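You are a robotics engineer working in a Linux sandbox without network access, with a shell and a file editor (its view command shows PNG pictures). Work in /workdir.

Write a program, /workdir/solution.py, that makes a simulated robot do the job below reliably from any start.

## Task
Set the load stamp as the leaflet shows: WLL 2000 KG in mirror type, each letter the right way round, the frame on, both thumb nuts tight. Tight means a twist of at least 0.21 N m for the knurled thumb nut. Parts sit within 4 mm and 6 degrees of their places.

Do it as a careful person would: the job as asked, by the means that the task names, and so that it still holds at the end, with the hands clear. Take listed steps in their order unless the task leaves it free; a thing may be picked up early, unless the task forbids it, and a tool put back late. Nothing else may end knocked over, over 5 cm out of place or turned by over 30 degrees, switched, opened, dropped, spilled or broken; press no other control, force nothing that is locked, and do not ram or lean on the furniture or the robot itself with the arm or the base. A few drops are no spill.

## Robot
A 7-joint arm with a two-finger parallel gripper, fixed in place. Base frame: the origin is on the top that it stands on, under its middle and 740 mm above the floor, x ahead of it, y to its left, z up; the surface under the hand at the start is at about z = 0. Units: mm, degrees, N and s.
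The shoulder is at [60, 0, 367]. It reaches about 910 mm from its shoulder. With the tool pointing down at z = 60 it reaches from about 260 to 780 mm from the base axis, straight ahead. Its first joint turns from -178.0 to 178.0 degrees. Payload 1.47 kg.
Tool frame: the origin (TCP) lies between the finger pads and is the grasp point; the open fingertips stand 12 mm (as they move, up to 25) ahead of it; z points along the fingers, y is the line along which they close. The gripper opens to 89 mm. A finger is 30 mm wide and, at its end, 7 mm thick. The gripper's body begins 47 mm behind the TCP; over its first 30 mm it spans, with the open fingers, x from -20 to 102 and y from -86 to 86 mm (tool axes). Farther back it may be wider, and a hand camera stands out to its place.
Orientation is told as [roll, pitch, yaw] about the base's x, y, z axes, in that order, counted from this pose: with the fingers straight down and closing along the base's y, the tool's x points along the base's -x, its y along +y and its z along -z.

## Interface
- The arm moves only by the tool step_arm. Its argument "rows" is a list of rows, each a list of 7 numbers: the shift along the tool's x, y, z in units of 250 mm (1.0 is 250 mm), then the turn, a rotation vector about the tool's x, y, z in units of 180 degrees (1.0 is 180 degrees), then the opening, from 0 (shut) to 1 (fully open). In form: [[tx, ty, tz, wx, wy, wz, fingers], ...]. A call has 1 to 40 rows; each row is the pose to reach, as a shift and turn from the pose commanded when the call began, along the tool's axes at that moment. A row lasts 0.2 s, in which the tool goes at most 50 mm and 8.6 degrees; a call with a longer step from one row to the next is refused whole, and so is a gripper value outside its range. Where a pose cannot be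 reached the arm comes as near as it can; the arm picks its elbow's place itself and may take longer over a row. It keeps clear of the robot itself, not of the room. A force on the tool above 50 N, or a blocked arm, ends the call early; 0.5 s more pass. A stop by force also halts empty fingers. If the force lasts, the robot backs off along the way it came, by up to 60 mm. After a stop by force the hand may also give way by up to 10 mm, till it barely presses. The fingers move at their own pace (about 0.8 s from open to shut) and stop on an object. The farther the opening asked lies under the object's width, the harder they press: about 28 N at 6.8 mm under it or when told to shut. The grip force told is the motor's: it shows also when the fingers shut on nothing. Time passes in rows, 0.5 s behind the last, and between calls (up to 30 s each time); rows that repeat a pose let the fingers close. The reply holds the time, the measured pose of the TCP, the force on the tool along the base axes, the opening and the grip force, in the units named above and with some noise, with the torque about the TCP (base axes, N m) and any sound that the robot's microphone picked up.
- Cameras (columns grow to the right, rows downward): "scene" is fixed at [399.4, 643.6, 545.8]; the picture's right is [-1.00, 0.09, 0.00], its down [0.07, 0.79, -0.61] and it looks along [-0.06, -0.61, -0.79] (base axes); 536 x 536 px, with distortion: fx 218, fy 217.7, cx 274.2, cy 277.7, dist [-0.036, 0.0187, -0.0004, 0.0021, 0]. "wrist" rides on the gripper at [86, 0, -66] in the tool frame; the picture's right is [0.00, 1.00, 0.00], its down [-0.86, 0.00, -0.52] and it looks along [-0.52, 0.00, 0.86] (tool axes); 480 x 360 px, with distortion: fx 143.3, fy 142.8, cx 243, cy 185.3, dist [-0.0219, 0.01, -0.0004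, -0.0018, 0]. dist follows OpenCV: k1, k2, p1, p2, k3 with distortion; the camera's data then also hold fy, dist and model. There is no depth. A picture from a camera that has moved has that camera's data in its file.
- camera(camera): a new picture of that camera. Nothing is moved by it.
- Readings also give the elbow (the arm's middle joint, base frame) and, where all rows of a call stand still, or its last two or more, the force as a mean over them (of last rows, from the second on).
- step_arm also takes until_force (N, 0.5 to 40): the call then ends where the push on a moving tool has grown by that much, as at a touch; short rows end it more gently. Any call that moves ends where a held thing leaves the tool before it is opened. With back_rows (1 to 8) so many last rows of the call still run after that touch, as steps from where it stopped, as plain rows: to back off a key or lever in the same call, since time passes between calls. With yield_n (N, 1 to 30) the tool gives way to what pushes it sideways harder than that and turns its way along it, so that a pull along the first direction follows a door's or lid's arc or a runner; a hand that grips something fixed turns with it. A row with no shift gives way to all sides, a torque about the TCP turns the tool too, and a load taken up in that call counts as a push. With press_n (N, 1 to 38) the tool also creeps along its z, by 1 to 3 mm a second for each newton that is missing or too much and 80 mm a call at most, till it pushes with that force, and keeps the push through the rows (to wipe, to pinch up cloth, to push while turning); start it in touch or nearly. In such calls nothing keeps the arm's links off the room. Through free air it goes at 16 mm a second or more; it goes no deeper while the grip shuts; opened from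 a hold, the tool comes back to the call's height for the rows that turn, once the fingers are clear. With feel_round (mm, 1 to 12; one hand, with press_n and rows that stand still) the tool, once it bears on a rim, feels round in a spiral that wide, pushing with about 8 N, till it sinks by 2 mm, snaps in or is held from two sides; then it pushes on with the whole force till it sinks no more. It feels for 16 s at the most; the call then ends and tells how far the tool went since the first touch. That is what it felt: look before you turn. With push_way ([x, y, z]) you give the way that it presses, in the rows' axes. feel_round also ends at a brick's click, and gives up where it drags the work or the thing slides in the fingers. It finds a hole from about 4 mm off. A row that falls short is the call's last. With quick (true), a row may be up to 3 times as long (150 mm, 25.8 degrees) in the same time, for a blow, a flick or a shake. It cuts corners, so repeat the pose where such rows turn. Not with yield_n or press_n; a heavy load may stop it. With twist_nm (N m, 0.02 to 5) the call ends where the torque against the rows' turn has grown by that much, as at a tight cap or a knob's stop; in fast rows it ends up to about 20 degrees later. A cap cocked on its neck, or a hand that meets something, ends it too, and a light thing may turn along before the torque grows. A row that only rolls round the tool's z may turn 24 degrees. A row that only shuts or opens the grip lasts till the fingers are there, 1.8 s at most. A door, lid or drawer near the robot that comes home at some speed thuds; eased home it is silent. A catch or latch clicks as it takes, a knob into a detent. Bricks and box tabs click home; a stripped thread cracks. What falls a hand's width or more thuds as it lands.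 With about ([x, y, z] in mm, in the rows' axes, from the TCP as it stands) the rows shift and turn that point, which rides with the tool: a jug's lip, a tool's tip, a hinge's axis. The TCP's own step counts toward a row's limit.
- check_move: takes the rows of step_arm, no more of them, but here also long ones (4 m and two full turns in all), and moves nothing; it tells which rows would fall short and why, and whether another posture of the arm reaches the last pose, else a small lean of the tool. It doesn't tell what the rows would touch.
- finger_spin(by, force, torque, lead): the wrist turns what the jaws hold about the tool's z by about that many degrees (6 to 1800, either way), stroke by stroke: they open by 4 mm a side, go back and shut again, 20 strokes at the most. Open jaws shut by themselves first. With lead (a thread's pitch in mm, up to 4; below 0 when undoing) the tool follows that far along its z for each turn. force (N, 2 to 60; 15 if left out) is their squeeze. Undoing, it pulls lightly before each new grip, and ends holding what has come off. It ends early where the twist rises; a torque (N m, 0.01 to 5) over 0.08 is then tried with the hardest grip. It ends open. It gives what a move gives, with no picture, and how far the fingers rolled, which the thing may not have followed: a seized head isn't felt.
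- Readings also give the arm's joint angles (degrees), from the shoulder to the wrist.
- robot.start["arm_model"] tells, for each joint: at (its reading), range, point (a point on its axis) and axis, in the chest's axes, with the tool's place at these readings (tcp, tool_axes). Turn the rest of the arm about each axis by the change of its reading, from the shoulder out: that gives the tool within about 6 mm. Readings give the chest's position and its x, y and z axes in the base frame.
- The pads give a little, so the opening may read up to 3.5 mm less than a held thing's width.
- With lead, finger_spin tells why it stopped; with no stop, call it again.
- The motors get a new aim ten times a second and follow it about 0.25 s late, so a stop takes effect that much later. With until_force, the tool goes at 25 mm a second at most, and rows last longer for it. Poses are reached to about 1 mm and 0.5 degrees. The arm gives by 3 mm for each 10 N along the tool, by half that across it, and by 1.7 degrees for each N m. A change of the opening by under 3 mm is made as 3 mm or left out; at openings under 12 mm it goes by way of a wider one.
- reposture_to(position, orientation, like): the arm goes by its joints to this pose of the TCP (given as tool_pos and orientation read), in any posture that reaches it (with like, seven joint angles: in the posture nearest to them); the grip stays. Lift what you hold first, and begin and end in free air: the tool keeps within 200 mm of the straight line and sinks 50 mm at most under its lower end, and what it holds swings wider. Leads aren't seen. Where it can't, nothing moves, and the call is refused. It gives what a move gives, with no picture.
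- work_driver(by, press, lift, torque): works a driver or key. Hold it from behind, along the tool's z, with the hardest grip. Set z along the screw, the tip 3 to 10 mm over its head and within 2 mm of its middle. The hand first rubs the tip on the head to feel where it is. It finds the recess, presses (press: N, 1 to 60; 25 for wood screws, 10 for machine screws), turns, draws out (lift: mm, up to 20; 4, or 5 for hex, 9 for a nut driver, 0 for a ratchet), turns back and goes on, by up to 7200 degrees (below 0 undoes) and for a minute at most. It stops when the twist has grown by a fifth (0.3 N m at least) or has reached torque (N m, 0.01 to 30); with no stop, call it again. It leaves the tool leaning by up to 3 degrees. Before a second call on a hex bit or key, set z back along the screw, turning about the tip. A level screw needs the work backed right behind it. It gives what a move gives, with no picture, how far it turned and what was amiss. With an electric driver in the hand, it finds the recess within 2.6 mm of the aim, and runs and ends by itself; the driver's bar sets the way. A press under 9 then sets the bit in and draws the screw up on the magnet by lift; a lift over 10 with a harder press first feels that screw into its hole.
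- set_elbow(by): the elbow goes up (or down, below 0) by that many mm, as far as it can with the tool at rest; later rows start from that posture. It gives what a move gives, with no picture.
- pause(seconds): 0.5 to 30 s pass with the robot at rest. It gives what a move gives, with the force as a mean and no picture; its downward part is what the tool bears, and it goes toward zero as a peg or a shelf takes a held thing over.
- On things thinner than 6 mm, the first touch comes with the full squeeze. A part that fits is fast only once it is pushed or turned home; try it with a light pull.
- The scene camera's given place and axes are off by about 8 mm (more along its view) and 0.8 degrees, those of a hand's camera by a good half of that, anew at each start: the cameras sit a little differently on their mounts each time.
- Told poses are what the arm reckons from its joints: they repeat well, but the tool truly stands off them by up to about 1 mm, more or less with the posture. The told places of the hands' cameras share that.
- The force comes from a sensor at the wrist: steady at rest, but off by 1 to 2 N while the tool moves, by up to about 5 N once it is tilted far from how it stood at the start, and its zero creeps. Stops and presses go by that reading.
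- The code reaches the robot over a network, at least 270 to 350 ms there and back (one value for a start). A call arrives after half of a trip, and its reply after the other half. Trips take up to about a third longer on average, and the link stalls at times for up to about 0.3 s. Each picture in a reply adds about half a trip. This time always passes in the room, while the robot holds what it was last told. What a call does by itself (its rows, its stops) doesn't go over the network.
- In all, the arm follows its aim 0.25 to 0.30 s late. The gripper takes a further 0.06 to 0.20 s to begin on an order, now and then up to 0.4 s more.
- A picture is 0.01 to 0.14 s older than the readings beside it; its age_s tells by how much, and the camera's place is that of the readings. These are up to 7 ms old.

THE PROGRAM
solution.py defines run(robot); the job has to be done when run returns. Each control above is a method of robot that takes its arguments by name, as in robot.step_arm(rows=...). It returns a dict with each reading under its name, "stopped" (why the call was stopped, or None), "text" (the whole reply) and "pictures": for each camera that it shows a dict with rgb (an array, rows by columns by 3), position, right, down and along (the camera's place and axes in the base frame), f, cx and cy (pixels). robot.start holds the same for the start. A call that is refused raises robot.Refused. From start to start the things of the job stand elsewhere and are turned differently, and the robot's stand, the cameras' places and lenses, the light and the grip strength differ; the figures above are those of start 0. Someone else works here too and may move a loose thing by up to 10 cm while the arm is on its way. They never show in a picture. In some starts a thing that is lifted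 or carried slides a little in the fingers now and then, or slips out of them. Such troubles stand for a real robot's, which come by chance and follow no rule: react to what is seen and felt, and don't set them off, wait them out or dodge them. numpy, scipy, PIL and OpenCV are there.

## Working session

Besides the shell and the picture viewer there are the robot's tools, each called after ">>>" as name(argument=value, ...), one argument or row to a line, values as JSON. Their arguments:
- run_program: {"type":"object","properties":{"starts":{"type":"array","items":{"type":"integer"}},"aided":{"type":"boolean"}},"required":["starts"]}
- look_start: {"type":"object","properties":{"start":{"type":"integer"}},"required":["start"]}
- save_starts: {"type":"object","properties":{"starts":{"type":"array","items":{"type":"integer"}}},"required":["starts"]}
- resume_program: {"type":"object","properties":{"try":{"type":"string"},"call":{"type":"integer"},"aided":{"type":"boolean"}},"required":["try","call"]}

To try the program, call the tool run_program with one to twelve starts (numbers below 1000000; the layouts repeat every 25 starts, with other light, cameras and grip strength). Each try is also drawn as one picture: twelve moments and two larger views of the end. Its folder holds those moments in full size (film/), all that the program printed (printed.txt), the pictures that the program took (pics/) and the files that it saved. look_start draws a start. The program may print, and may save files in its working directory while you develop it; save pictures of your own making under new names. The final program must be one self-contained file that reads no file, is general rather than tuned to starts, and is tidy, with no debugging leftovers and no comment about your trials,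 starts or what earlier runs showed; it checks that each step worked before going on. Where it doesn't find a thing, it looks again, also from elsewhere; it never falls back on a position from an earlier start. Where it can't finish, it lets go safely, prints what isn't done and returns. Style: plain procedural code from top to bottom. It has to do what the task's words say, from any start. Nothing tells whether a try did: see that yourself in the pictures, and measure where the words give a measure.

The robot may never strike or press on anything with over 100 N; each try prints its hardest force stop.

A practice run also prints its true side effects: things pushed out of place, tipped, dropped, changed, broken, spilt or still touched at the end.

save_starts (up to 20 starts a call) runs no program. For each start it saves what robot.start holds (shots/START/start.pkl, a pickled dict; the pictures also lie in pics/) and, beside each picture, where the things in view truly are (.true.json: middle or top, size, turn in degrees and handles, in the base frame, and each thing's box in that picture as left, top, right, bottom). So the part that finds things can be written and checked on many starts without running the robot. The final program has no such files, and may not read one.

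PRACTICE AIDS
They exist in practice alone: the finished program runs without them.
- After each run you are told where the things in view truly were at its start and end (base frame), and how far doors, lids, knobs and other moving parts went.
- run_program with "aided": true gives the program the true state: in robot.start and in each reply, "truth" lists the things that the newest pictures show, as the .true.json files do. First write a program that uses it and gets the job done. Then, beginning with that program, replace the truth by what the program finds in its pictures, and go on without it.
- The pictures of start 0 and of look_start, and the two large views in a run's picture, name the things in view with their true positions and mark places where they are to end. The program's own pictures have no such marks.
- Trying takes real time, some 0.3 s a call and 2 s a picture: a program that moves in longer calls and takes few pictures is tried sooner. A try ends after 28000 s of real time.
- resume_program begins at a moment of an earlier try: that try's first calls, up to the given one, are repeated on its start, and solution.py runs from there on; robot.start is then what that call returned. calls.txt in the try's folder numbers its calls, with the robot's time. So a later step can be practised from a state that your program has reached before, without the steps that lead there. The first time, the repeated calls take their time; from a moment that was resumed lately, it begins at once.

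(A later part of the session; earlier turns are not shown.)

```bash
cd /workdir && cat src/10_head.py src/60_plan.py
```

```text
"""Sets the load stamp: WLL 2000 KG in mirror type, the frame on, both thumb nuts tight.

Units are mm, degrees and N. A pose is a 4 x 4 matrix in the base frame. A thing is a dict with its
kind and its pose. The holder's x runs along its pocket towards the W and its y along its handle.
A block's x runs along the line, its y towards the letter's head and its z from foot to face.
A nut's z runs from its hub to its knurled head. Blocks and nuts together are called parts.
"""
import functools
import itertools
from types import SimpleNamespace

import cv2
import numpy as np
from scipy.ndimage import gaussian_filter1d
from scipy.optimize import least_squares
from scipy.spatial.transform import Rotation

X, Y, Z = np.eye(3)

# The line, in the order in which the leaflet sets it, and the sizes of the parts.
LINE = ["W", "L", "L", "blank", "2", "0", "0", "0", "KG"]
WIDTH = {"W": 26, "L": 16, "blank": 12, "2": 18, "0": 19, "KG": 32, "4": 20, "T": 22}
FLANGE, FLANGE_TOP, BODY, BODY_TOP, FACE, BLANK_TOP = 30, 7, 22, 28.5, 30.5, 22
HOLDER_TOP, POCKET_FLOOR, POCKET_END, STUD_AT, STUD_TOP, STUD_WIDTH = 22.3, 15, 89, 129, 44, 8
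FRAME_WIDTH, FRAME_THICK, RAIL, FRAME_SEAT, REST_TOP = 46, 5, 11.15, 23, 21
NUT_WIDTH, NUT_HEIGHT, HUB_WIDTH, HUB_HEIGHT, NUT_PITCH, THREAD_TOP, NUT_SEAT = 28, 13, 16, 4, 1.25, 35.3, 28
TIGHT = 0.21  # N m
BOARD_TOP = 9
GAP = 16  # how far short of its place a block is let into the pocket
KINDS = {"block": tuple(WIDTH), "nut": ("nut",)}
SYMMETRIC = ("0", "blank", "nut", "frame")
LARGE = ("board", "holder", "rest", "frame")

# The hand: its opening, and how far the fingertips stand ahead of the TCP at each opening.
WIDE, FINGER_WIDTH = 88.8, 30
TIP_AHEAD = ([0, 12, 22, 30, 46, 55, 70, WIDE], [25.0, 25.4, 25.2, 25.0, 23.6, 22.1, 18.5, 12.5])
DOWN = np.diag([-1.0, 1.0, -1.0, 1.0])

arm = SimpleNamespace()
world = SimpleNamespace()


class Trouble(Exception):
    """A step did not work out."""


# ---------------------------------------------------------------- geometry

def shift(*v):
    pose = np.eye(4)
    pose[:3, 3] = np.hstack(v)
    return pose


def turn(axis, degrees):
    pose = np.eye(4)
    pose[:3, :3] = Rotation.from_rotvec(np.asarray(axis, float) * degrees, degrees=True).as_matrix()
    return pose


def flat(x, y, yaw, z=0.0):
    return shift(x, y, z) @ turn(Z, yaw)


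def inv(pose):
    return np.linalg.inv(pose)


def at(pose):
    return pose[..., :3, 3]


def apply(pose, points):
    return np.asarray(points, float) @ np.swapaxes(pose[..., :3, :3], -1, -2) + pose[..., None, :3, 3]


def rotvec(pose):
    return Rotation.from_matrix(pose[..., :3, :3]).as_rotvec(degrees=True)


def yaw_of(pose):
    return np.degrees(np.arctan2(pose[1, 0], pose[0, 0]))


def lean_of(pose, up=Z):
    """Angle between the pose's z and the given direction."""
    return np.degrees(np.arccos(np.clip(pose[..., :3, 2] @ up, -1, 1)))


def length(v):
    return np.linalg.norm(v, axis=-1)


def unit(v):
    return v / np.maximum(length(v)[..., None], 1e-9)


def tip(opening):
    return np.interp(opening, *TIP_AHEAD)


# ---------------------------------------------------------------- what takes up room

def spans(*limits):
    """Boxes from rows of (x0, x1, y0, y1, z0, z1): their poses and half sizes."""
    limits = np.array(limits, float).reshape(-1, 3, 2)
    return np.array([shift(middle) for middle in limits.mean(2)]), np.ptp(limits, axis=2) / 2


def joined(*sets):
    return np.concatenate([s[0] for s in sets], -3), np.concatenate([s[1] for s in sets])


def moved(pose, boxes):
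    return pose[..., None, :, :] @ boxes[0], boxes[1]


def heights(boxes):
    """The lowest and the highest z of each box."""
    half = (abs(boxes[0][:, 2, :3]) * boxes[1]).sum(1)
    return at(boxes[0])[:, 2] - half, at(boxes[0])[:, 2] + half


def octagon(width, low, high):
    """Boxes that nearly fill an upright cylinder."""
    strip = spans((-0.462 * width, 0.462 * width, -0.191 * width, 0.191 * width, low, high))
    return joined(*[moved(turn(Z, angle), strip) for angle in (0, 45, 90, 135)])


def top_of(kind):
    return {"blank": BLANK_TOP, "nut": NUT_HEIGHT, "frame": FRAME_THICK}.get(kind, FACE)


def leaflet_sheet():
    """The pose of the leaflet's leaning sheet, whose z runs up from the middle of its foot."""
    return shift(0, -96, 3) @ turn(X, -28)


@functools.lru_cache(None)
def shape(kind):
    """The boxes that a thing fills, in its own frame."""
    if kind in WIDTH:
        w = WIDTH[kind] / 2
        return spans((-w, w, -BODY / 2, BODY / 2, FLANGE_TOP, top_of(kind)),
                     (-w, w, -FLANGE / 2, FLANGE / 2, 0, FLANGE_TOP))
    if kind == "nut":
        return octagon(NUT_WIDTH + 2, 0, NUT_HEIGHT)
    if kind == "leaflet":
        sheet = moved(leaflet_sheet(), spans((-212, 212, -5, 4, -3, 45), (-212, 212, -9, 5, 45, 303)))
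        return joined(sheet, spans((-212, 212, -30, 98, 0, 130), (-212, 212, 0, 70, 130, 210)))
    return spans(*{
        "holder": [(-150, 150, -28, 28, 0, HOLDER_TOP), (-5, 5, 28, 56, 8, 19), (-13, 13, 54, 128, 0, 28),
                   (-133, -125, -4, 4, 0, STUD_TOP), (125, 133, -4, 4, 0, STUD_TOP)],
        "frame": [(-146, 146, -FRAME_WIDTH / 2, FRAME_WIDTH / 2, 0, FRAME_THICK)],
        "rest": [(-135, 135, -30, 30, 0, 7), (-116, -100, -30, 30, 0, REST_TOP), (100, 116, -30, 30, 0, REST_TOP)],
        "board": [(-85, 85, -120, 120, 0, BOARD_TOP), (-85, 85, 111, 120, 0, 21)],
        "table": [(-2000, 2000, -2000, 2000, -500, 0)],
        "stand": [(-139, 139, -122, 222, 70, 101), (-112, 112, -46, 46, 0, 70), (-46, 46, -112, 112, 0, 70),
                  (-92, 92, -92, 92, 0, 70), (-160, -60, 115, 215, 100, 1200), (-5, 125, -65, 65, 100, 300)],
    }[kind])


def fingers(opening):
    y, z = opening / 2, tip(opening)
    return spans((-15.5, 15.5, y, y + 8, z - 6, z), (-15.5, 15.5, -y - 8, -y, z - 6, z),
                 (-16, 16, y, y + 13, z - 40, z - 6), (-16, 16, -y - 13, -y, z - 40, z - 6))


def palm(opening):
    """The hand behind the fingers: links, body, camera, bracket and wrist."""
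    y, z = opening / 2, tip(opening)
    return spans((-18, 18, -y - 22, y + 22, -60, z - 38), (-18, 18, -50 - 0.82 * y, 50 + 0.82 * y, -100, -47),
                 (-30, 30, -52, 52, -140, -47), (66, 108, -18, 18, -92, -52), (30, 80, -8, 8, -125, -70),
                 (-48, 48, -30, 30, -140, -76), (-42, 42, -52, 52, -290, -140))


def sort_of(kind):
    return "block" if kind in WIDTH else kind


def known(*kinds):
    return [thing for thing in world.things if thing["kind"] in kinds]


def forget(thing):
    world.things = [other for other in world.things if other is not thing]
    world.line = [block for block in world.line if block is not thing]
    world.last_seen = at(thing["pose"])


def tall_boxes():
    return joined(shape("stand"), *[moved(leaflet["pose"], shape("leaflet")) for leaflet in known("leaflet")])


def obstacles(without=(), floor=None):
    """The boxes of everything known. The table counts as high as anything on it that may be unseen."""
    things = [t for t in world.things if not any(t is other for other in without)]
    table = moved(shift(0, 0, world.unseen if floor is None else floor), shape("table"))
    return joined(table, shape("stand"), *[moved(t["pose"], shape(t["kind"])) for t in things])


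def clearance(boxes, others, enough=30.0):
    """For each set of boxes, its least gap to the other boxes, by separating axes."""
    poses, halves = boxes[0].reshape(-1, len(boxes[1]), 4, 4), boxes[1]
    middles = np.einsum("bji,nabj->nabi", others[0][:, :3, :3], at(poses)[:, :, None] - at(others[0]))
    rough = length(np.maximum(abs(middles) - others[1], 0)) - length(halves)[:, None]
    n, a, b = np.nonzero(rough < enough)
    if not len(n):
        return np.full(len(poses), enough)
    own = np.swapaxes(others[0][b, :3, :3], 1, 2) @ poses[n, a, :3, :3]
    edges = np.swapaxes(own, 1, 2)
    crossed = np.cross(np.eye(3)[None, :, None], edges[:, None]).reshape(-1, 9, 3)
    axes = np.concatenate([np.broadcast_to(np.eye(3), edges.shape), edges, unit(crossed)], 1)
    gaps = (abs(axes @ middles[n, a, b, :, None]) - abs(axes) @ others[1][b, :, None]
            - abs(axes @ own) @ halves[a, :, None])[..., 0]
    gaps[:, 6:][length(crossed) < 1e-4] = -np.inf
    least = np.full(len(poses), enough)
    np.minimum.at(least, n, gaps.max(1))
    return least


def hidden(points, eyes, boxes):
    """Whether the boxes stand between each point and the eye that looks at it."""
    back, half = inv(boxes[0]), boxes[1][:, None] - 0.1
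    starts = apply(back, np.reshape(points, (-1, 3)))
    ways = apply(back, np.broadcast_to(eyes, np.shape(points)).reshape(-1, 3)) - starts + 1e-9
    one, other = (-half - starts) / ways, (half - starts) / ways
    enter, leave = np.minimum(one, other).max(2), np.maximum(one, other).min(2)
    return (np.maximum(enter, 0) < np.minimum(leave, 1)).any(0).reshape(np.shape(points)[:-1])


# ---------------------------------------------------------------- planning grasps

def way_in(goal):
    """The poses by which the open hand comes to a grasp: above it, behind it, at it."""
    behind = goal @ shift(0, 0, -30)
    return np.array([shift(0, 0, 45) @ behind, behind, goal])


def way_up(thing, pose):
    """The poses through which a thing is lifted. The frame is levelled, and drawn out from under the robot's stand."""
    if thing is not world.frame:
        return shift(0, 0, 60) @ pose[None]
    low = flat(*at(pose)[:2], yaw_of(pose), max(52, at(pose)[2] + 25))
    outs = np.array([shift(at(turn(Z, way) @ shift(far, 0, 0))) @ low for far in range(0, 151, 15) for way in range(0, 360, 30)])
    room = [clearance(moved(shift(0, 0, up) @ outs, shape("frame")), tall_boxes(), enough) for up, enough in ((0, 10), (30, 25))]
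    out = outs[np.argmax(sum(room))]
    return np.array([shift(0, 0, 20) @ pose, low, out, shift(0, 0, 30) @ out])


def hand_room(goals, width, opening, others):
    """How far the hand keeps from the other boxes on its way to each grasp, while it shuts and as it lifts."""
    wide, shut = joined(fingers(opening), palm(opening)), joined(fingers(width), palm(width))
    stages = [*[(pose, wide) for pose in way_in(goals)], (goals @ shift(0, 0, -14), wide), (goals, shut),
              (shift(0, 0, 25) @ goals, shut), (shift(0, 0, 60) @ goals, shut)]
    room = np.full(len(goals), 12.0)
    for poses, boxes in stages:
        left = room > 0
        room[left] = np.minimum(room[left], clearance(moved(poses[left], boxes), others, 12.0))
    return room


def reach_for(goals, others, penalty=np.inf):
    """For each grasp, the arm's posture there and its awkwardness, with a penalty if the way in seems out of reach."""
    joints, costs = postures(goals, others)
    for poses in (*way_in(goals)[:2], shift(0, 0, 60) @ goals) if len(goals) else ():
        near, good = solve_joints(poses, joints, 12)
        swing = abs(near - joints).max(1)
        costs = costs + np.where(good & (arm_room(near, others) > 8), (swing / 50) ** 2, penalty)
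    return joints, costs


def easiest(goals, costs=0):
    """Which of the tool poses the arm reaches most easily from where it is, and in what posture."""
    joints, awkward = reach_for(goals, obstacles([arm.held], 0), 10)
    costs = costs + awkward + abs(joints - arm.joints).max(1) / 200
    if costs.min() == np.inf:
        raise Trouble("a place is out of reach")
    return costs.argmin(), joints[costs.argmin()]


def best_grasps(thing, holds, width, costs, groups, sink=0.0):
    """The best clear grasp of each group of holds, as dicts, the best first. The fingers may go lower by sink."""
    others, goals = moved(shift(0, 0, -sink), obstacles([thing], 0)), thing["pose"] @ holds
    openings = np.array([width + 15, width + 9])
    rooms = np.array([hand_room(goals, width, opening, others) for opening in openings])
    totals = costs + np.where(rooms > 1.5, 2 / rooms.clip(1.5, 6), np.inf) + [[0], [0.25]]
    costs, openings = totals.min(0), openings[totals.argmin(0)]
    order = np.argsort(costs)[:np.isfinite(costs).sum()]
    order = order[np.unique(groups[order], return_index=True)[1]]
    joints, awkward = reach_for(goals[order], others)
    grasps = [{"hold": holds[k], "width": width, "opening": openings[k], "joints": posture, "cost": costs[k] + extra}
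              for k, posture, extra in zip(order, joints, awkward) if extra < np.inf]
    return sorted(grasps, key=lambda grasp: grasp["cost"])


def hold_from_above(side, low, tilt, width):
    """A hold across a thing's y, tilted about that line, with the lowest corner of the fingers at the height low."""
    corner = FINGER_WIDTH / 2 * np.sin(np.radians(abs(tilt)))
    return shift(side, 0, low + corner) @ turn(Y, tilt) @ shift(0, 0, tip(width)) @ DOWN


def setting_grasp(block, place):
    """A grasp across a standing block's body from which it can be set down at the place, or None."""
    options = list(itertools.product((0, 180), (-8, -4, 0, 4), (11, 14)))
    holds = np.array([shift(side, 0, low + tip(BODY)) @ turn(Z, flip) @ DOWN for flip, side, low in options])
    costs = reach_for(place @ holds, obstacles([block], 0))[1] + [abs(side) / 10 + low / 10 for _, side, low in options]
    return next(iter(best_grasps(block, holds, BODY, costs, np.array(options)[:, 0])), None)


def nut_grasp(nut):
    """A grasp from above across the head of a nut that stands on its hub, or None."""
    options = list(itertools.product(range(0, 360, 20), (0, -20, 20), (0, -4, 4), (2.5, 6)))
    holds = np.array([turn(Z, yaw) @ hold_from_above(side, low, tilt, NUT_WIDTH) for yaw, tilt, side, low in options])
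    costs = np.array([abs(tilt) / 10 + abs(side) / 4 + low / 5 for _, tilt, side, low in options])
    return next(iter(best_grasps(nut, holds, NUT_WIDTH, costs, np.arange(len(holds)) // 6)), None)


@functools.lru_cache(None)
def any_holds(kind, where, spin=0):
    """All holds across one pair of a part's faces: the holds, their width, their weakness and their groups."""
    w, top = WIDTH.get(kind, NUT_WIDTH) / 2, top_of(kind)
    closing, along_y, width, low, high = {
        "sides": (X, turn(Z, 90), 2 * w, (0, -11, 0), (0, 11, top - 1)),
        "body": (Y, np.eye(4), BODY, (-w, 0, FLANGE_TOP), (w, 0, top - 1)),
        "ends": (Z, turn(X, 90), top, (2 - w, -9, top / 2), (w - 2, 9, top / 2)),
        "flange": (Y, np.eye(4), FLANGE, (-w, 0, 0), (w, 0, FLANGE_TOP)),
        "knurl": (Y, np.eye(4), NUT_WIDTH, (-2, 0, HUB_HEIGHT + 0.5), (2, 0, top))}[where]
    face = np.array(list(itertools.product(*[np.arange(a, b + 0.1, 2) for a, b in zip(low, high)])))
    turns = np.array([shift(np.add(low, high) / 2) @ turn(closing, angle) @ along_y @ turn(Z, flip)
                      for angle in range(0, 360, 10) for flip in (0, 180)])
    sides, depths = (range(-12, 13, 2), (0, 1, 2.5, 5, 8)) if kind == "nut" else (range(-16, 17, 4), (-4, -2, 1, 4, 7, 10))
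    slides = np.array([shift(side, 0, deep - tip(width)) for side in sides for deep in depths])
    holds, groups = (turns[:, None] @ slides).reshape(-1, 4, 4), np.repeat(np.arange(len(turns)), len(slides))
    x, _, z = np.moveaxis(apply(inv(holds), face), -1, 0)
    area = 4.0 * ((abs(x) < 14) & (z < tip(width) - 1) & (z > tip(width) - 34)).sum(1)
    good = area >= min(32, 1.6 * len(face))
    if where == "body":
        good &= clearance(moved(holds, fingers(width)), tuple(boxes[1:] for boxes in shape(kind))) > 2.5
    return turn(Z, spin) @ holds[good], width, 130 / area[good] + 0.5 * (where == "ends"), groups[good]


def askew(block, holds, width, weakness, groups, angle):
    """The same holds, turned about the upright: the fingers then take the block by two edges or turn it square."""
    middle, radians = shift(0, 0, top_of(block["kind"]) / 2), np.radians(abs(angle))
    return (middle @ turn(block["pose"][2, :3], angle) @ inv(middle) @ holds,
            width * np.cos(radians) + FLANGE * np.sin(radians), weakness + radians, groups)


def free_spots(thing):
    """Bare places on the table within easy reach, the roomiest first, well apart and not just used."""
    ticks = np.arange(-640, 641, 20)
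    points = np.array([(x, y, 0) for x, y in itertools.product(ticks + arm.points[0, 0], ticks)
                       if cv2.pointPolygonTest(world.table, (float(x), float(y)), False) > 0])
    far = length(points[:, :2] - arm.points[0, :2])
    posts = np.array([shift(point[:2], 20) for point in points])[:, None], np.array([[1, 1, 19]])
    room = clearance(posts, obstacles([thing], -500), 90.0)
    merit = room - abs(far - 460) / 4 - length(points - at(world.holder["pose"])) / 15
    merit -= sum(100 * (length(points - used) < 70) for used in world.used[-3:])
    spots = []
    for k in np.argsort(-merit):
        if room[k] > 35 and len(spots) < 6 and all(length(points[k] - spot) > 80 for spot in spots):
            spots.append(points[k])
    return spots


def let_go_at(kind, lie, spot):
    """How low a part must come over the table. A nut may have a little way left when the fingers meet the table."""
    return rested(kind, lie, spot, 5 if kind == "nut" else 0)


def place_for(thing, grasp, lie, spots):
    """Where the thing can be put down in this attitude from this grasp: (cost, pose, posture), or None."""
    others, hold = obstacles([thing], 0), grasp["hold"]
    places, costs = [], []
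    for (rank, spot), yaw in itertools.product(enumerate(spots), range(0, 360, 30)):
        places.append(let_go_at(thing["kind"], turn(Z, yaw) @ lie, spot))
        costs.append(0.15 * rank + 2 * (places[-1][:2, 2] @ unit(spot[:2] - arm.points[0, :2])) + 2 * length(lie[:2, 2]))
    places, costs = np.reshape(places, (-1, 4, 4)), np.array(costs)
    clear = np.flatnonzero(hand_room(places @ hold, grasp["width"], grasp["width"] + 12, others) > 1.5)
    joints, awkward = reach_for(places[clear] @ hold, others)
    costs = costs[clear] + awkward + abs(joints[:, 6] - grasp["joints"][6]) / 300
    return (costs.min(), places[clear][costs.argmin()], joints[costs.argmin()]) if np.isfinite(costs).any() else None


def spun(kind, attitudes):
    """The attitudes, and those that differ from them only by a turn that leaves the part's shape as it is."""
    return [attitude @ turn(Z, spin) for attitude in attitudes for spin in range(0, 360, 20 if kind == "nut" else 180)]


def nearest_lie(part):
    """The way of resting on a level top that is nearest to the part's attitude."""
    choices = spun(part["kind"], lies(part["kind"]))
    return max(choices, key=lambda lie: lie[2, :3] @ part["pose"][2, :3] - 1e-6 * length(rotvec(lie)))


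def grasps_towards(part, lie, sink, holds, width, weakness, groups):
    """The grasps among the holds that also keep the hand off the table once the part is in the given attitude."""
    ends = let_go_at(part["kind"], lie, Z) @ holds
    good = (lean_of(part["pose"] @ holds, -Z) < 76) & (lean_of(ends, -Z) < 81) & (abs(ends[:, 2, 1]) < 0.2)
    good[good] = clearance(moved(ends[good], joined(fingers(width), palm(width + 12))), shape("table")) > 1.5
    return best_grasps(part, holds[good], width, (weakness + (lean_of(ends, -Z) / 50) ** 2)[good], groups[good], sink)


def plan_shift(part):
    """A grasp and a place that bring a part nearer to standing free: (grasp, pose, posture), or None."""
    kind, spots = part["kind"], free_spots(part)
    if kind == "nut":  # it settles by itself from 20 degrees off its hub and from 10 degrees off its rim
        square = [any_holds(kind, "knurl", spin) for spin in range(0, 180, 20)]
        slope, upright, halfway = 0.2, spun(kind, [turn(Y, 20)]), spun(kind, [turn(Y, 100)])
    else:
        square = [any_holds(kind, where) for where in ("sides", "body", "ends", "flange")]
        slope, upright, halfway = 0.5, [np.eye(4)], spun(kind, lies(kind)[1:3])
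    square = [holds for holds in square if abs((part["pose"] @ holds[0][0])[2, 1]) < slope]
    skew = [askew(part, *holds, angle) for holds in square for angle in (-45, -40, -30, -20, 20, 30, 40, 45)]
    as_it_is = [nearest_lie(part)]
    stages = [(halfway if lean_of(part["pose"]) > 130 else upright, square, 0),
              (as_it_is, square, 0), (as_it_is, square, 2), (as_it_is, skew, 0)]
    for targets, choices, sink in stages:
        options = [(grasp, lie) for lie in targets for holds in choices for grasp in grasps_towards(part, lie, sink, *holds)]
        plans = []
        for grasp, lie in sorted(options, key=lambda option: option[0]["cost"]):
            place = place_for(part, grasp, lie, spots)
            plans += [(grasp["cost"] + place[0], grasp, *place[1:])] if place else []
            if len(plans) == 3:
                break
        if plans:
            return min(plans, key=lambda plan: plan[0])[1:]
    return None


def plan_drag(thing):
    """The way along which a thing is best dragged, the pose of the shut hand on its top, and the posture for that."""
    others, boxes = obstacles([thing], 0), moved(thing["pose"], shape(thing["kind"]))
    bottoms, tops = heights(boxes)
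    walls = tuple(part[heights(others)[1] > bottoms.min() + 8] for part in others)
    top, outward = shift(middle_of(thing)[:2], tops.max()), (middle_of(thing) - arm.points[0]) * [1, 1, 0]

    def merit(way):
        room = clearance(moved(np.array([shift(part * way) for part in (0.2, 0.6, 1)]), boxes), walls)
        return room.sum() - abs(length(outward + way) - 460) / 4

    for way in sorted((45 * turn(Z, angle)[:3, 0] for angle in range(0, 360, 15)), key=merit)[:-5:-1]:
        options = list(itertools.product((0, 0.1, 0.2, 0.3), (0, 25, -25, 45, -45), range(0, 360, 30)))
        hands = np.array([shift(ahead * way) @ top @ turn(unit(np.cross(outward, Z)), lean) @ flat(0, 0, yaw, tip(0)) @ DOWN
                          for ahead, lean, yaw in options])
        room = np.minimum(hand_room(hands, 0, 0, others), hand_room(shift(way) @ hands, 0, 0, others))
        costs = 4 / room.clip(0.5) + [10 * ahead + abs(lean) / 10 for ahead, lean, _ in options]
        if (room > 0).any():
            best, joints = easiest(hands[room > 0], costs[room > 0])
            return way, hands[room > 0][best], joints
    raise Trouble(f"the fingers cannot get at the {thing['kind']}")
```

```bash
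cd /workdir && cat src/70_survey.py
```

```text
# ---------------------------------------------------------------- taking stock

def find_holder_and_frame():
    """Looks from high above, first where the hand starts and then farther round, till both are seen."""
    around = shift(arm.points[0, :2], 0)
    around = around @ turn(Z, np.degrees(np.arctan2(*(at(arm.pose) - at(around))[1::-1])))
    views = []
    for angles in ((-40, 0, 40), (80, 120), (-80, -120)):
        for k, angle in enumerate(angles):
            views += look_down(around @ turn(Z, angle), [(330, 0), (560, 0)][::(-1) ** k], 430)
        middle = np.mean([eye_of(view) for view in views], 0) * [1, 1, 0]
        _, rgb, seen = mosaic(views, middle, 400, 8)
        tints = chroma(rgb)[seen]
        world.wood = np.median(tints[tints[:, 1] < np.median(tints[:, 1]) + 0.05], 0)
        holder, holder_share = match_patches("holder", views, middle, 100 + 70 * len(views), HOLDER_TOP)
        frame, frame_share = match_patches("frame", views, at(holder), 400, REST_TOP + FRAME_THICK, range(0, 180, 3))
        if holder_share > 0.5 and frame_share > 0.35:
            world.holder = {"kind": "holder", "pose": holder}
            world.frame = {"kind": "frame", "pose": shift(0, 0, REST_TOP) @ frame}
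            world.things += [world.holder, world.frame]
            return views
    raise Trouble("the holder and the frame are not to be seen")


def find_leaflet_and_boards(views):
    """Finds the leaflet beyond the holder's handle and a board beyond each of its ends."""
    holder = world.holder["pose"]
    yaw = round(yaw_of(holder))
    for spots in ([(-200, 90), (200, 90)], [(300, 0), (0, 150), (-300, 0)]):
        views = views + look_down(holder, spots, 390)
        leaflet, share = match_patches("leaflet", views, at(holder @ shift(0, 300, 0)), 160, 0, range(yaw - 30, yaw + 31, 2))
        if share > 0.5:
            break
    else:
        raise Trouble("the leaflet is not to be seen")
    world.things.append({"kind": "leaflet", "pose": leaflet})
    for end in (-300, 300):
        board, share = match_patches("board", views, at(holder @ shift(end, 0, 0)), 160, BOARD_TOP, range(yaw - 45, yaw + 46, 2))
        world.things += [{"kind": "board", "pose": board}] * bool(share > 0.45)


def sweep(offset=0):
    """Pictures of the whole working area."""
    spots = [(x + offset, y - offset) for k, x in enumerate((-370, -125, 125, 370)) for y in (-190, -20, 150)[::(-1) ** k]]
    return look_down(world.holder["pose"], spots, 250)


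def calibrate():
    """Measures the holder, the frame and the boards, and with them how the camera sits on the hand."""
    views, pair = [], [world.holder, world.frame]
    for thing, x, height, yaw in ((1, 70, 170, 90), (1, -70, 170, 270), (1, 0, 220, 180),
                                  (0, 0, 220, 0), (0, -70, 170, 90), (0, 70, 170, 270)):
        yaws = yaw_of(world.holder["pose"]) + yaw + np.array([-30, 0, 30])
        views += look_down(pair[thing]["pose"], [(x, 0)], height, yaws=yaws)
    fit_edges(pair, views, (14, 10, 6, 4, 2), calibrate=True)
    views += sweep()
    if fit_edges(pair, views, (2, 1.5), calibrate=True) < 300:
        raise Trouble("the edges of the holder and the frame do not agree between the pictures")
    fit_edges(known("board"), views, (8, 4, 2))
    fit_edges(known("leaflet"), views, (14, 10, 6, 4))
    world.things.append({"kind": "rest", "pose": shift(0, 0, -REST_TOP) @ world.frame["pose"]})
    return views


def middle_of(thing):
    return apply(thing["pose"], [(0, 0, top_of(thing["kind"]) / 2)])[0]


def is_free(point, without, margin):
    """Whether a point lies clear of the known things, but for those of the given kinds."""
    return clearance((shift(point)[None], np.ones((1, 3))), obstacles(known(*without), -9))[0] > margin


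def same(one, other):
    """Whether two findings are of one thing in one pose."""
    between = inv(one["pose"]) @ other["pose"]
    turned = lean_of(between) if one["kind"] in SYMMETRIC else length(rotvec(between))
    return one["kind"] == other["kind"] and length(middle_of(one) - middle_of(other)) < 3 and turned < 10


def inspect(sort, point, expected=None):
    """Looks closely at a spot; the block or nut that is there, if any, becomes known."""
    point = np.array([*point[:2], ground_at(point) + 12])
    views = look_round(point)
    if not views:
        return None
    part = read_part(views, point, KINDS[sort])
    if length((middle_of(part) - point)[:2]) > 9:
        part = best_first([part, read_part(views, middle_of(part), KINDS[sort])])[0]
    least = 38 if part["kind"] in ("blank", "nut") else 65
    least *= 0.5 if expected and same(part, expected) else 0.8 if world.attempt > 1 else 1
    if part["score"] < least or not is_free(middle_of(part), LARGE, 2):
        return None
    world.things.append(part)
    return part


def loose(kind):
    """The known parts of a kind that are not in their place yet; a block that doesn't stand may be of any kind."""
    standing = [part for part in known(kind) if not part.get("set") and lean_of(part["pose"]) < 45]
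    others = [part for part in known(*KINDS[sort_of(kind)]) if lean_of(part["pose"]) > 6]
    return best_first(standing) or sorted(others, key=lambda part: part["kind"] != kind)


def lacking(kind):
    """Whether no loose part of the kind is known, or one of its sort has gone missing."""
    return not loose(kind) or len(known(*KINDS[sort_of(kind)])) < world.count[sort_of(kind)]


def take_stock(views, middle, half, wanted=None, height=14):
    """Inspects the clear spots in the views that nothing explains, and faint ones till a wanted kind is found."""
    spots = likely_spots(views, np.array([*middle[:2], height]), half)
    clear = [spot for spot in spots if spot[0] > 0.22 and is_free(spot[2], ["board"], 1)]
    faint = [spot for spot in spots if spot[1] == sort_of(wanted)
             and not any(spot is other for other in clear) and is_free(spot[2], LARGE, 6)]
    faint = sorted(faint, key=lambda spot: length(spot[2] - world.last_seen) / 200 - spot[0])[:6]
    while clear or (faint and lacking(wanted)):
        clear.sort(key=lambda spot: length(spot[2] - at(arm.pose)))
        _, sort, point = (clear or faint).pop(0)
        if is_free([*point[:2], ground_at(point) + 8], LARGE, 3):
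            inspect(sort, point)


def search(kind):
    """Looks for a part that is lacking: round the place where something was lost, then everywhere, then afresh."""
    if lacking(kind):
        grip(WIDE)
        near = [(-70, -70), (70, -70), (70, 70), (-70, 70)]
        take_stock(look_down(shift(world.last_seen[:2], 0), near, 230), world.last_seen, 200, kind)
    if lacking(kind):
        take_stock(sweep(), at(world.holder["pose"]), 600, kind)
    if not loose(kind):
        measure_holder()
        world.things = [thing for thing in world.things if thing.get("set") or thing["kind"] not in (*WIDTH, "nut")]
        take_stock(sweep(60), at(world.holder["pose"]), 600, kind, 22)
    world.count[sort_of(kind)] = len(known(*KINDS[sort_of(kind)]))
    if not loose(kind):
        raise Trouble(f"no {kind} is to be found")


def survey():
    """Finds everything on the table."""
    world.mount, world.rounds, world.unseen = np.eye(4), 0, 275
    world.things, world.line, world.used, world.count = [], [], [], {"block": len(LINE), "nut": 2}
    move(shift(0, 0, max(0, 340 - at(arm.pose)[2])) @ arm.aim)
    find_leaflet_and_boards(find_holder_and_frame())
    world.unseen, world.last_seen = BOARD_TOP + FACE + 2.5, at(world.holder["pose"])
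    take_stock(calibrate(), world.last_seen, 600)
    feet = [apply(thing["pose"], [(x, y, 0) for x in (-85, 85) for y in (-120, 120)]) for thing in known("board")]
    feet += [at(thing["pose"]) for thing in world.things] + [np.zeros(3)]
    world.table = cv2.convexHull(np.float32(np.vstack(feet)[:, :2]))
```

```bash
cd /workdir && cat src/75_hands.py src/30_look.py
```

```text
# ---------------------------------------------------------------- picking up and putting down

def is_there(thing):
    """Whether a new picture shows the thing where it is believed to be."""
    view, pose = snap(), thing["pose"]
    if thing is world.frame:
        return fit_edges([thing], [view], (4, 2, 1.5), (5, 5, 0, 0, 0, 3)) > 50 and length(at(thing["pose"]) - at(pose)) < 3
    shifts = np.array(list(itertools.product(range(-8, 9), repeat=2)))
    scores, turned = agreement(thing["kind"], np.array([pose, pose @ turn(Z, 180)]), [clue_maps(view, middle_of(thing))], shifts)
    near = length(shifts) < 3.5
    return (scores.max() > max(25, 0.3 * thing["score"]) and near[scores.argmax()]
            and (scores.max() > turned[near].max() or thing["kind"] in SYMMETRIC or lean_of(pose) > 45))


def look_again(thing):
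    """Replaces what is believed of a thing by what close pictures show in its place, if anything."""
    forget(thing)
    grip(WIDE)
    return find_frame() if thing is world.frame else inspect(sort_of(thing["kind"]), middle_of(thing), thing)


def confirm(thing):
    """Makes sure of a thing that is in doubt."""
    believed, found = dict(thing), look_again(thing)
    if not (found and same(found, believed)):
        raise Trouble(f"the {thing['kind']} is not where it was")
    forget(found)
    world.things.append(thing)


def pick_up(thing, grasp, leeway=2.4):
    """Takes and lifts a thing, if it is still there and is as wide in the fingers as it should be."""
    for look_first in (True, False):
        above, behind, goal = way_in(thing["pose"] @ grasp["hold"])
        grip(grasp["opening"])
        travel(above, grasp["joints"])
        if not look_first or is_there(thing):
            break
        confirm(thing)
    above, behind, goal = way_in(thing["pose"] @ grasp["hold"])
    move(behind, until_force=8)
    if touch(goal, 6, 3, pace=5) > 3 or grip(0) < 9 or abs(arm.reply["opening"] - grasp["width"]) > leeway:
        grip(grasp["opening"])
        move(behind, above)
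        forget(thing)
        arm.failed.append(grasp["joints"])
        raise Trouble(f"the fingers did not close on the {thing['kind']}")
    arm.held, arm.hold, arm.width = thing, grasp["hold"], arm.reply["opening"]
    move(*(way_up(thing, thing["pose"]) @ arm.hold), pace=20, spin=5)


def height_over(place):
    return at(arm.held["pose"])[2] - at(place)[2]


def lower_onto(place, expected=8):
    """Lowers the held thing till it bears; tells how high over the place that is."""
    move(shift(0, 0, 20) @ place @ arm.hold, until_force=6)
    touch(shift(0, 0, -8) @ place @ arm.hold, 3, 8 + expected)
    return height_over(place)


def feel_into(place, near, force, spiral):
    """Feels the held thing into its place if it bears higher than near; tells whether it is then that far down."""
    height = height_over(place)
    for _ in range(2):
        if height > near:
            move(arm.aim, rest=10, press_n=force, feel_round=spiral, push_way=(-arm.aim[2, :3]).tolist())
            height = height_over(place)
            swing_to(arm.pose, arm.joints)
    return abs(height) <= near


def release(place):
    arm.held["pose"], arm.held = place, None
    grip(arm.width + 12)


def put_down(place, joints):
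    thing, way = arm.held, way_up(arm.held, place)[::-1] @ arm.hold
    travel(way[0], joints)
    move(*way)
    lower_onto(place)
    release(place)
    world.used.append(at(place))
    move(*way_in(arm.aim)[1::-1])
    look_again(thing)


def either_way_round(place):
    """The place for the held frame, either end first, that the arm reaches more easily, and the posture for it."""
    places = np.array([place, place @ turn(Z, 180)])
    best, joints = easiest(places @ arm.hold)
    return places[best], joints


def rise(height):
    """Lifts the hand by up to this much, as far as there is room above it."""
    poses = np.array([shift(0, 0, up) @ arm.aim for up in np.linspace(0, np.clip(height, 0, 70), 8)])
    room = clearance(moved(poses, load_boxes()), tall_boxes(), 8.0)
    move(poses[np.cumprod(room >= room[0]).sum() - 1], pace=10)


def set_down_here():
    """Lowers the held thing till it bears, and lets it go."""
    thing = arm.held
    move(shift(0, 0, -at(thing["pose"])[2]) @ arm.aim, pace=10, until_force=4)
    release(thing["pose"])
    forget(thing)
    rise(70)


def put_aside():
    """Puts the held thing down as it is: the frame on its rest, anything else on a bare part of the table."""
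    thing, grasp = arm.held, {"hold": arm.hold, "width": arm.width, "joints": arm.joints}
    if thing is world.frame:
        return put_down(*either_way_round(known("rest")[0]["pose"] @ shift(0, 0, REST_TOP)))
    plan = place_for(thing, grasp, nearest_lie(thing), free_spots(thing))
    return put_down(*plan[1:]) if plan else set_down_here()


def let_go():
    """Frees the hand after a trouble: what it still holds is put down safely, and is to be looked for anew."""
    note(arm.robot.pause(seconds=0.5), True)
    thing, arm.held = arm.held, None
    if thing:
        forget(thing)
    if thing and arm.reply["opening"] > 6 and grip(0) > 6:
        arm.held, arm.width = thing, arm.reply["opening"]
        rise(90 - at(thing["pose"])[2])
        put_aside()
    rise(120 - at(arm.pose)[2])


def drag(thing):
    """Draws a thing that cannot be grasped towards open room, with the shut fingertips pressed on its top."""
    way, hand, joints = plan_drag(thing)
    grip(0)
    travel(way_in(hand)[0], joints)
    move(way_in(hand)[1], shift(0, 0, 6) @ hand, until_force=6)
    touch(shift(0, 0, -FACE) @ hand, 4, np.inf)
    move(*[arm.aim] * 5, shift(way) @ arm.aim, pace=2.5, press_n=4)
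    swing_to(arm.pose, arm.joints)
    move(*way_in(arm.aim)[1::-1])
    thing["pose"] = shift(way) @ thing["pose"]
    look_again(thing)


def shift_part(part):
    """Brings a part, or else one that is in its way, to a free spot, standing if that can be done at once."""
    others = [other for other in known(*LINE, "nut") if not other.get("set") and length(at(other["pose"]) - at(part["pose"])) < 80]
    for thing in [part] + [other for other in others if other is not part]:
        plan = plan_shift(thing)
        if plan:
            pick_up(thing, plan[0], 20)
            put_down(*plan[1:])
            return True
    return False


def take_part(kind, grasp_for):
    """Picks up a standing part of the kind; one that lies, leans or stands badly is shifted first."""
    for _ in range(8):
        search(kind)
        options = [(part, lean_of(part["pose"]) < 4 and grasp_for(part)) for part in loose(kind)]
        part, grasp = min(options, key=lambda option: option[1]["cost"] if option[1] else np.inf)
        if (grasp and grasp["cost"] < 9) or not any(shift_part(other) for other, _ in options):
            if grasp:
                pick_up(part, grasp)
                return part
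            drag(part)
    raise Trouble(f"the fingers cannot get at the {kind}")

# ---------------------------------------------------------------- taking pictures

def view_of(shot):
    """A picture with its lens and the camera's pose as the robot tells it."""
    told = shift(shot["position"])
    told[:3, :3] = Rotation.from_matrix(np.transpose([shot["right"], shot["down"], shot["along"]])).as_matrix()
    lens = np.array([shot["f"], shot["fy"], shot["cx"], shot["cy"], *shot["dist"]])
    return SimpleNamespace(told=told, lens=lens, rgb=np.asarray(shot["rgb"], np.float32))


def eye_of(view):
    return at(view.told @ world.mount)


def project(view, points):
    """The pixels of the points, and which of them lie in the picture and clear of the hand."""
    camera = view.told @ world.mount
    x, y, z = np.moveaxis((points - at(camera)) @ camera[:3, :3], -1, 0)
    fx, fy, cx, cy, k1, k2, p1, p2, k3 = view.lens
    x, y = x / np.maximum(z, 1), y / np.maximum(z, 1)
    r = np.minimum(x * x + y * y, 6)
    bend = 1 + r * (k1 + r * (k2 + r * k3))
    u = cx + fx * (x * bend + 2 * p1 * x * y + p2 * (r + 2 * x * x))
    v = cy + fy * (y * bend + 2 * p2 * x * y + p1 * (r + 2 * y * y))
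    seen = (z > 1) & (u > 3) & (u < view.rgb.shape[1] - 4) & (v > 3)
    return np.stack([u, v], -1), seen & ((y < 0.07) | ((y < 0.45) & (abs(x) < view.gap)))


def sample(image, pixels):
    grid = np.float32(pixels).reshape(-1, pixels.shape[-2], 2)
    values = cv2.remap(image, grid, None, cv2.INTER_LINEAR, borderMode=cv2.BORDER_REPLICATE)
    return values.reshape(pixels.shape[:-1] + image.shape[2:])


def snap():
    view = view_of(arm.robot.camera(camera="wrist")["pictures"]["wrist"])
    view.gap = (arm.reply["opening"] / 2 - 3) / 135
    return view


def look(point, eye, yaws=range(0, 360, 30)):
    """A list with a picture of the point from the eye, or from as near to it as the hand can get, if it can."""
    point, eye, others = np.array(point, float), np.array(eye, float), obstacles([arm.held])
    if hidden(point, eye, tall_boxes()):
        return []
    across = unit(np.cross(eye - arm.points[0], Z))
    poses, costs = [], []
    for far, lean, yaw in itertools.product((1, 1.25, 1.6), (0, 20, 40, -20), yaws):
        camera = turn(across, lean) @ turn(Z, yaw) @ DOWN @ world.lens_in_hand
        camera[:3, 3] = point + far * (eye - point)
        x, y, z = apply(inv(camera), [point])[0]
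        if abs(x) < 1.1 * z and -0.95 * z < y < -0.1 * z:
            poses.append(camera @ inv(world.lens_in_hand))
            costs.append(6 * (far - 1) + abs(lean) / 30 + (x / z) ** 2 + 4 * (y / z + 0.5) ** 2)
    poses, costs = np.reshape(poses, (-1, 4, 4)), np.array(costs)
    clear = clearance(moved(poses, load_boxes()), others) > 10
    joints, awkward = postures(poses[clear], others)
    costs = costs[clear] + awkward + length(joints - arm.joints) / 150
    for best in np.argsort(costs)[:3]:
        if costs[best] < np.inf and try_travel(poses[clear][best], joints[best]):
            return [snap()]
    return []


def look_down(place, spots, height, **how):
    """Pictures from a height above the table, straight down on spots that are given in the place's frame."""
    points = apply(place, [(x, y, 0) for x, y in spots])
    return [view for point in points for view in look(point, [*point[:2], height], **how)]


def look_round(point):
    """Close pictures of a point from three sides, which are others each time."""
    world.rounds += 1
    outward = np.degrees(np.arctan2(*(point - arm.points[0])[1::-1])) + 20 * (world.rounds % 3 - 1)
    parts, views = obstacles(known(*LARGE), -9), []
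    for angle, out, up in ((60, 60, 115), (180, 60, 115), (300, 60, 115), (135, 115, 130), (225, 115, 130), (0, 60, 115),
                           (90, 100, 150), (270, 100, 150), (180, 140, 160), (0, 120, 150), (0, 0, 130)):
        eye = point + at(turn(Z, outward + angle) @ shift(out, 0, up))
        if len(views) < 3 and not hidden(point, eye, parts):
            views += look(point, eye)
    return views
```

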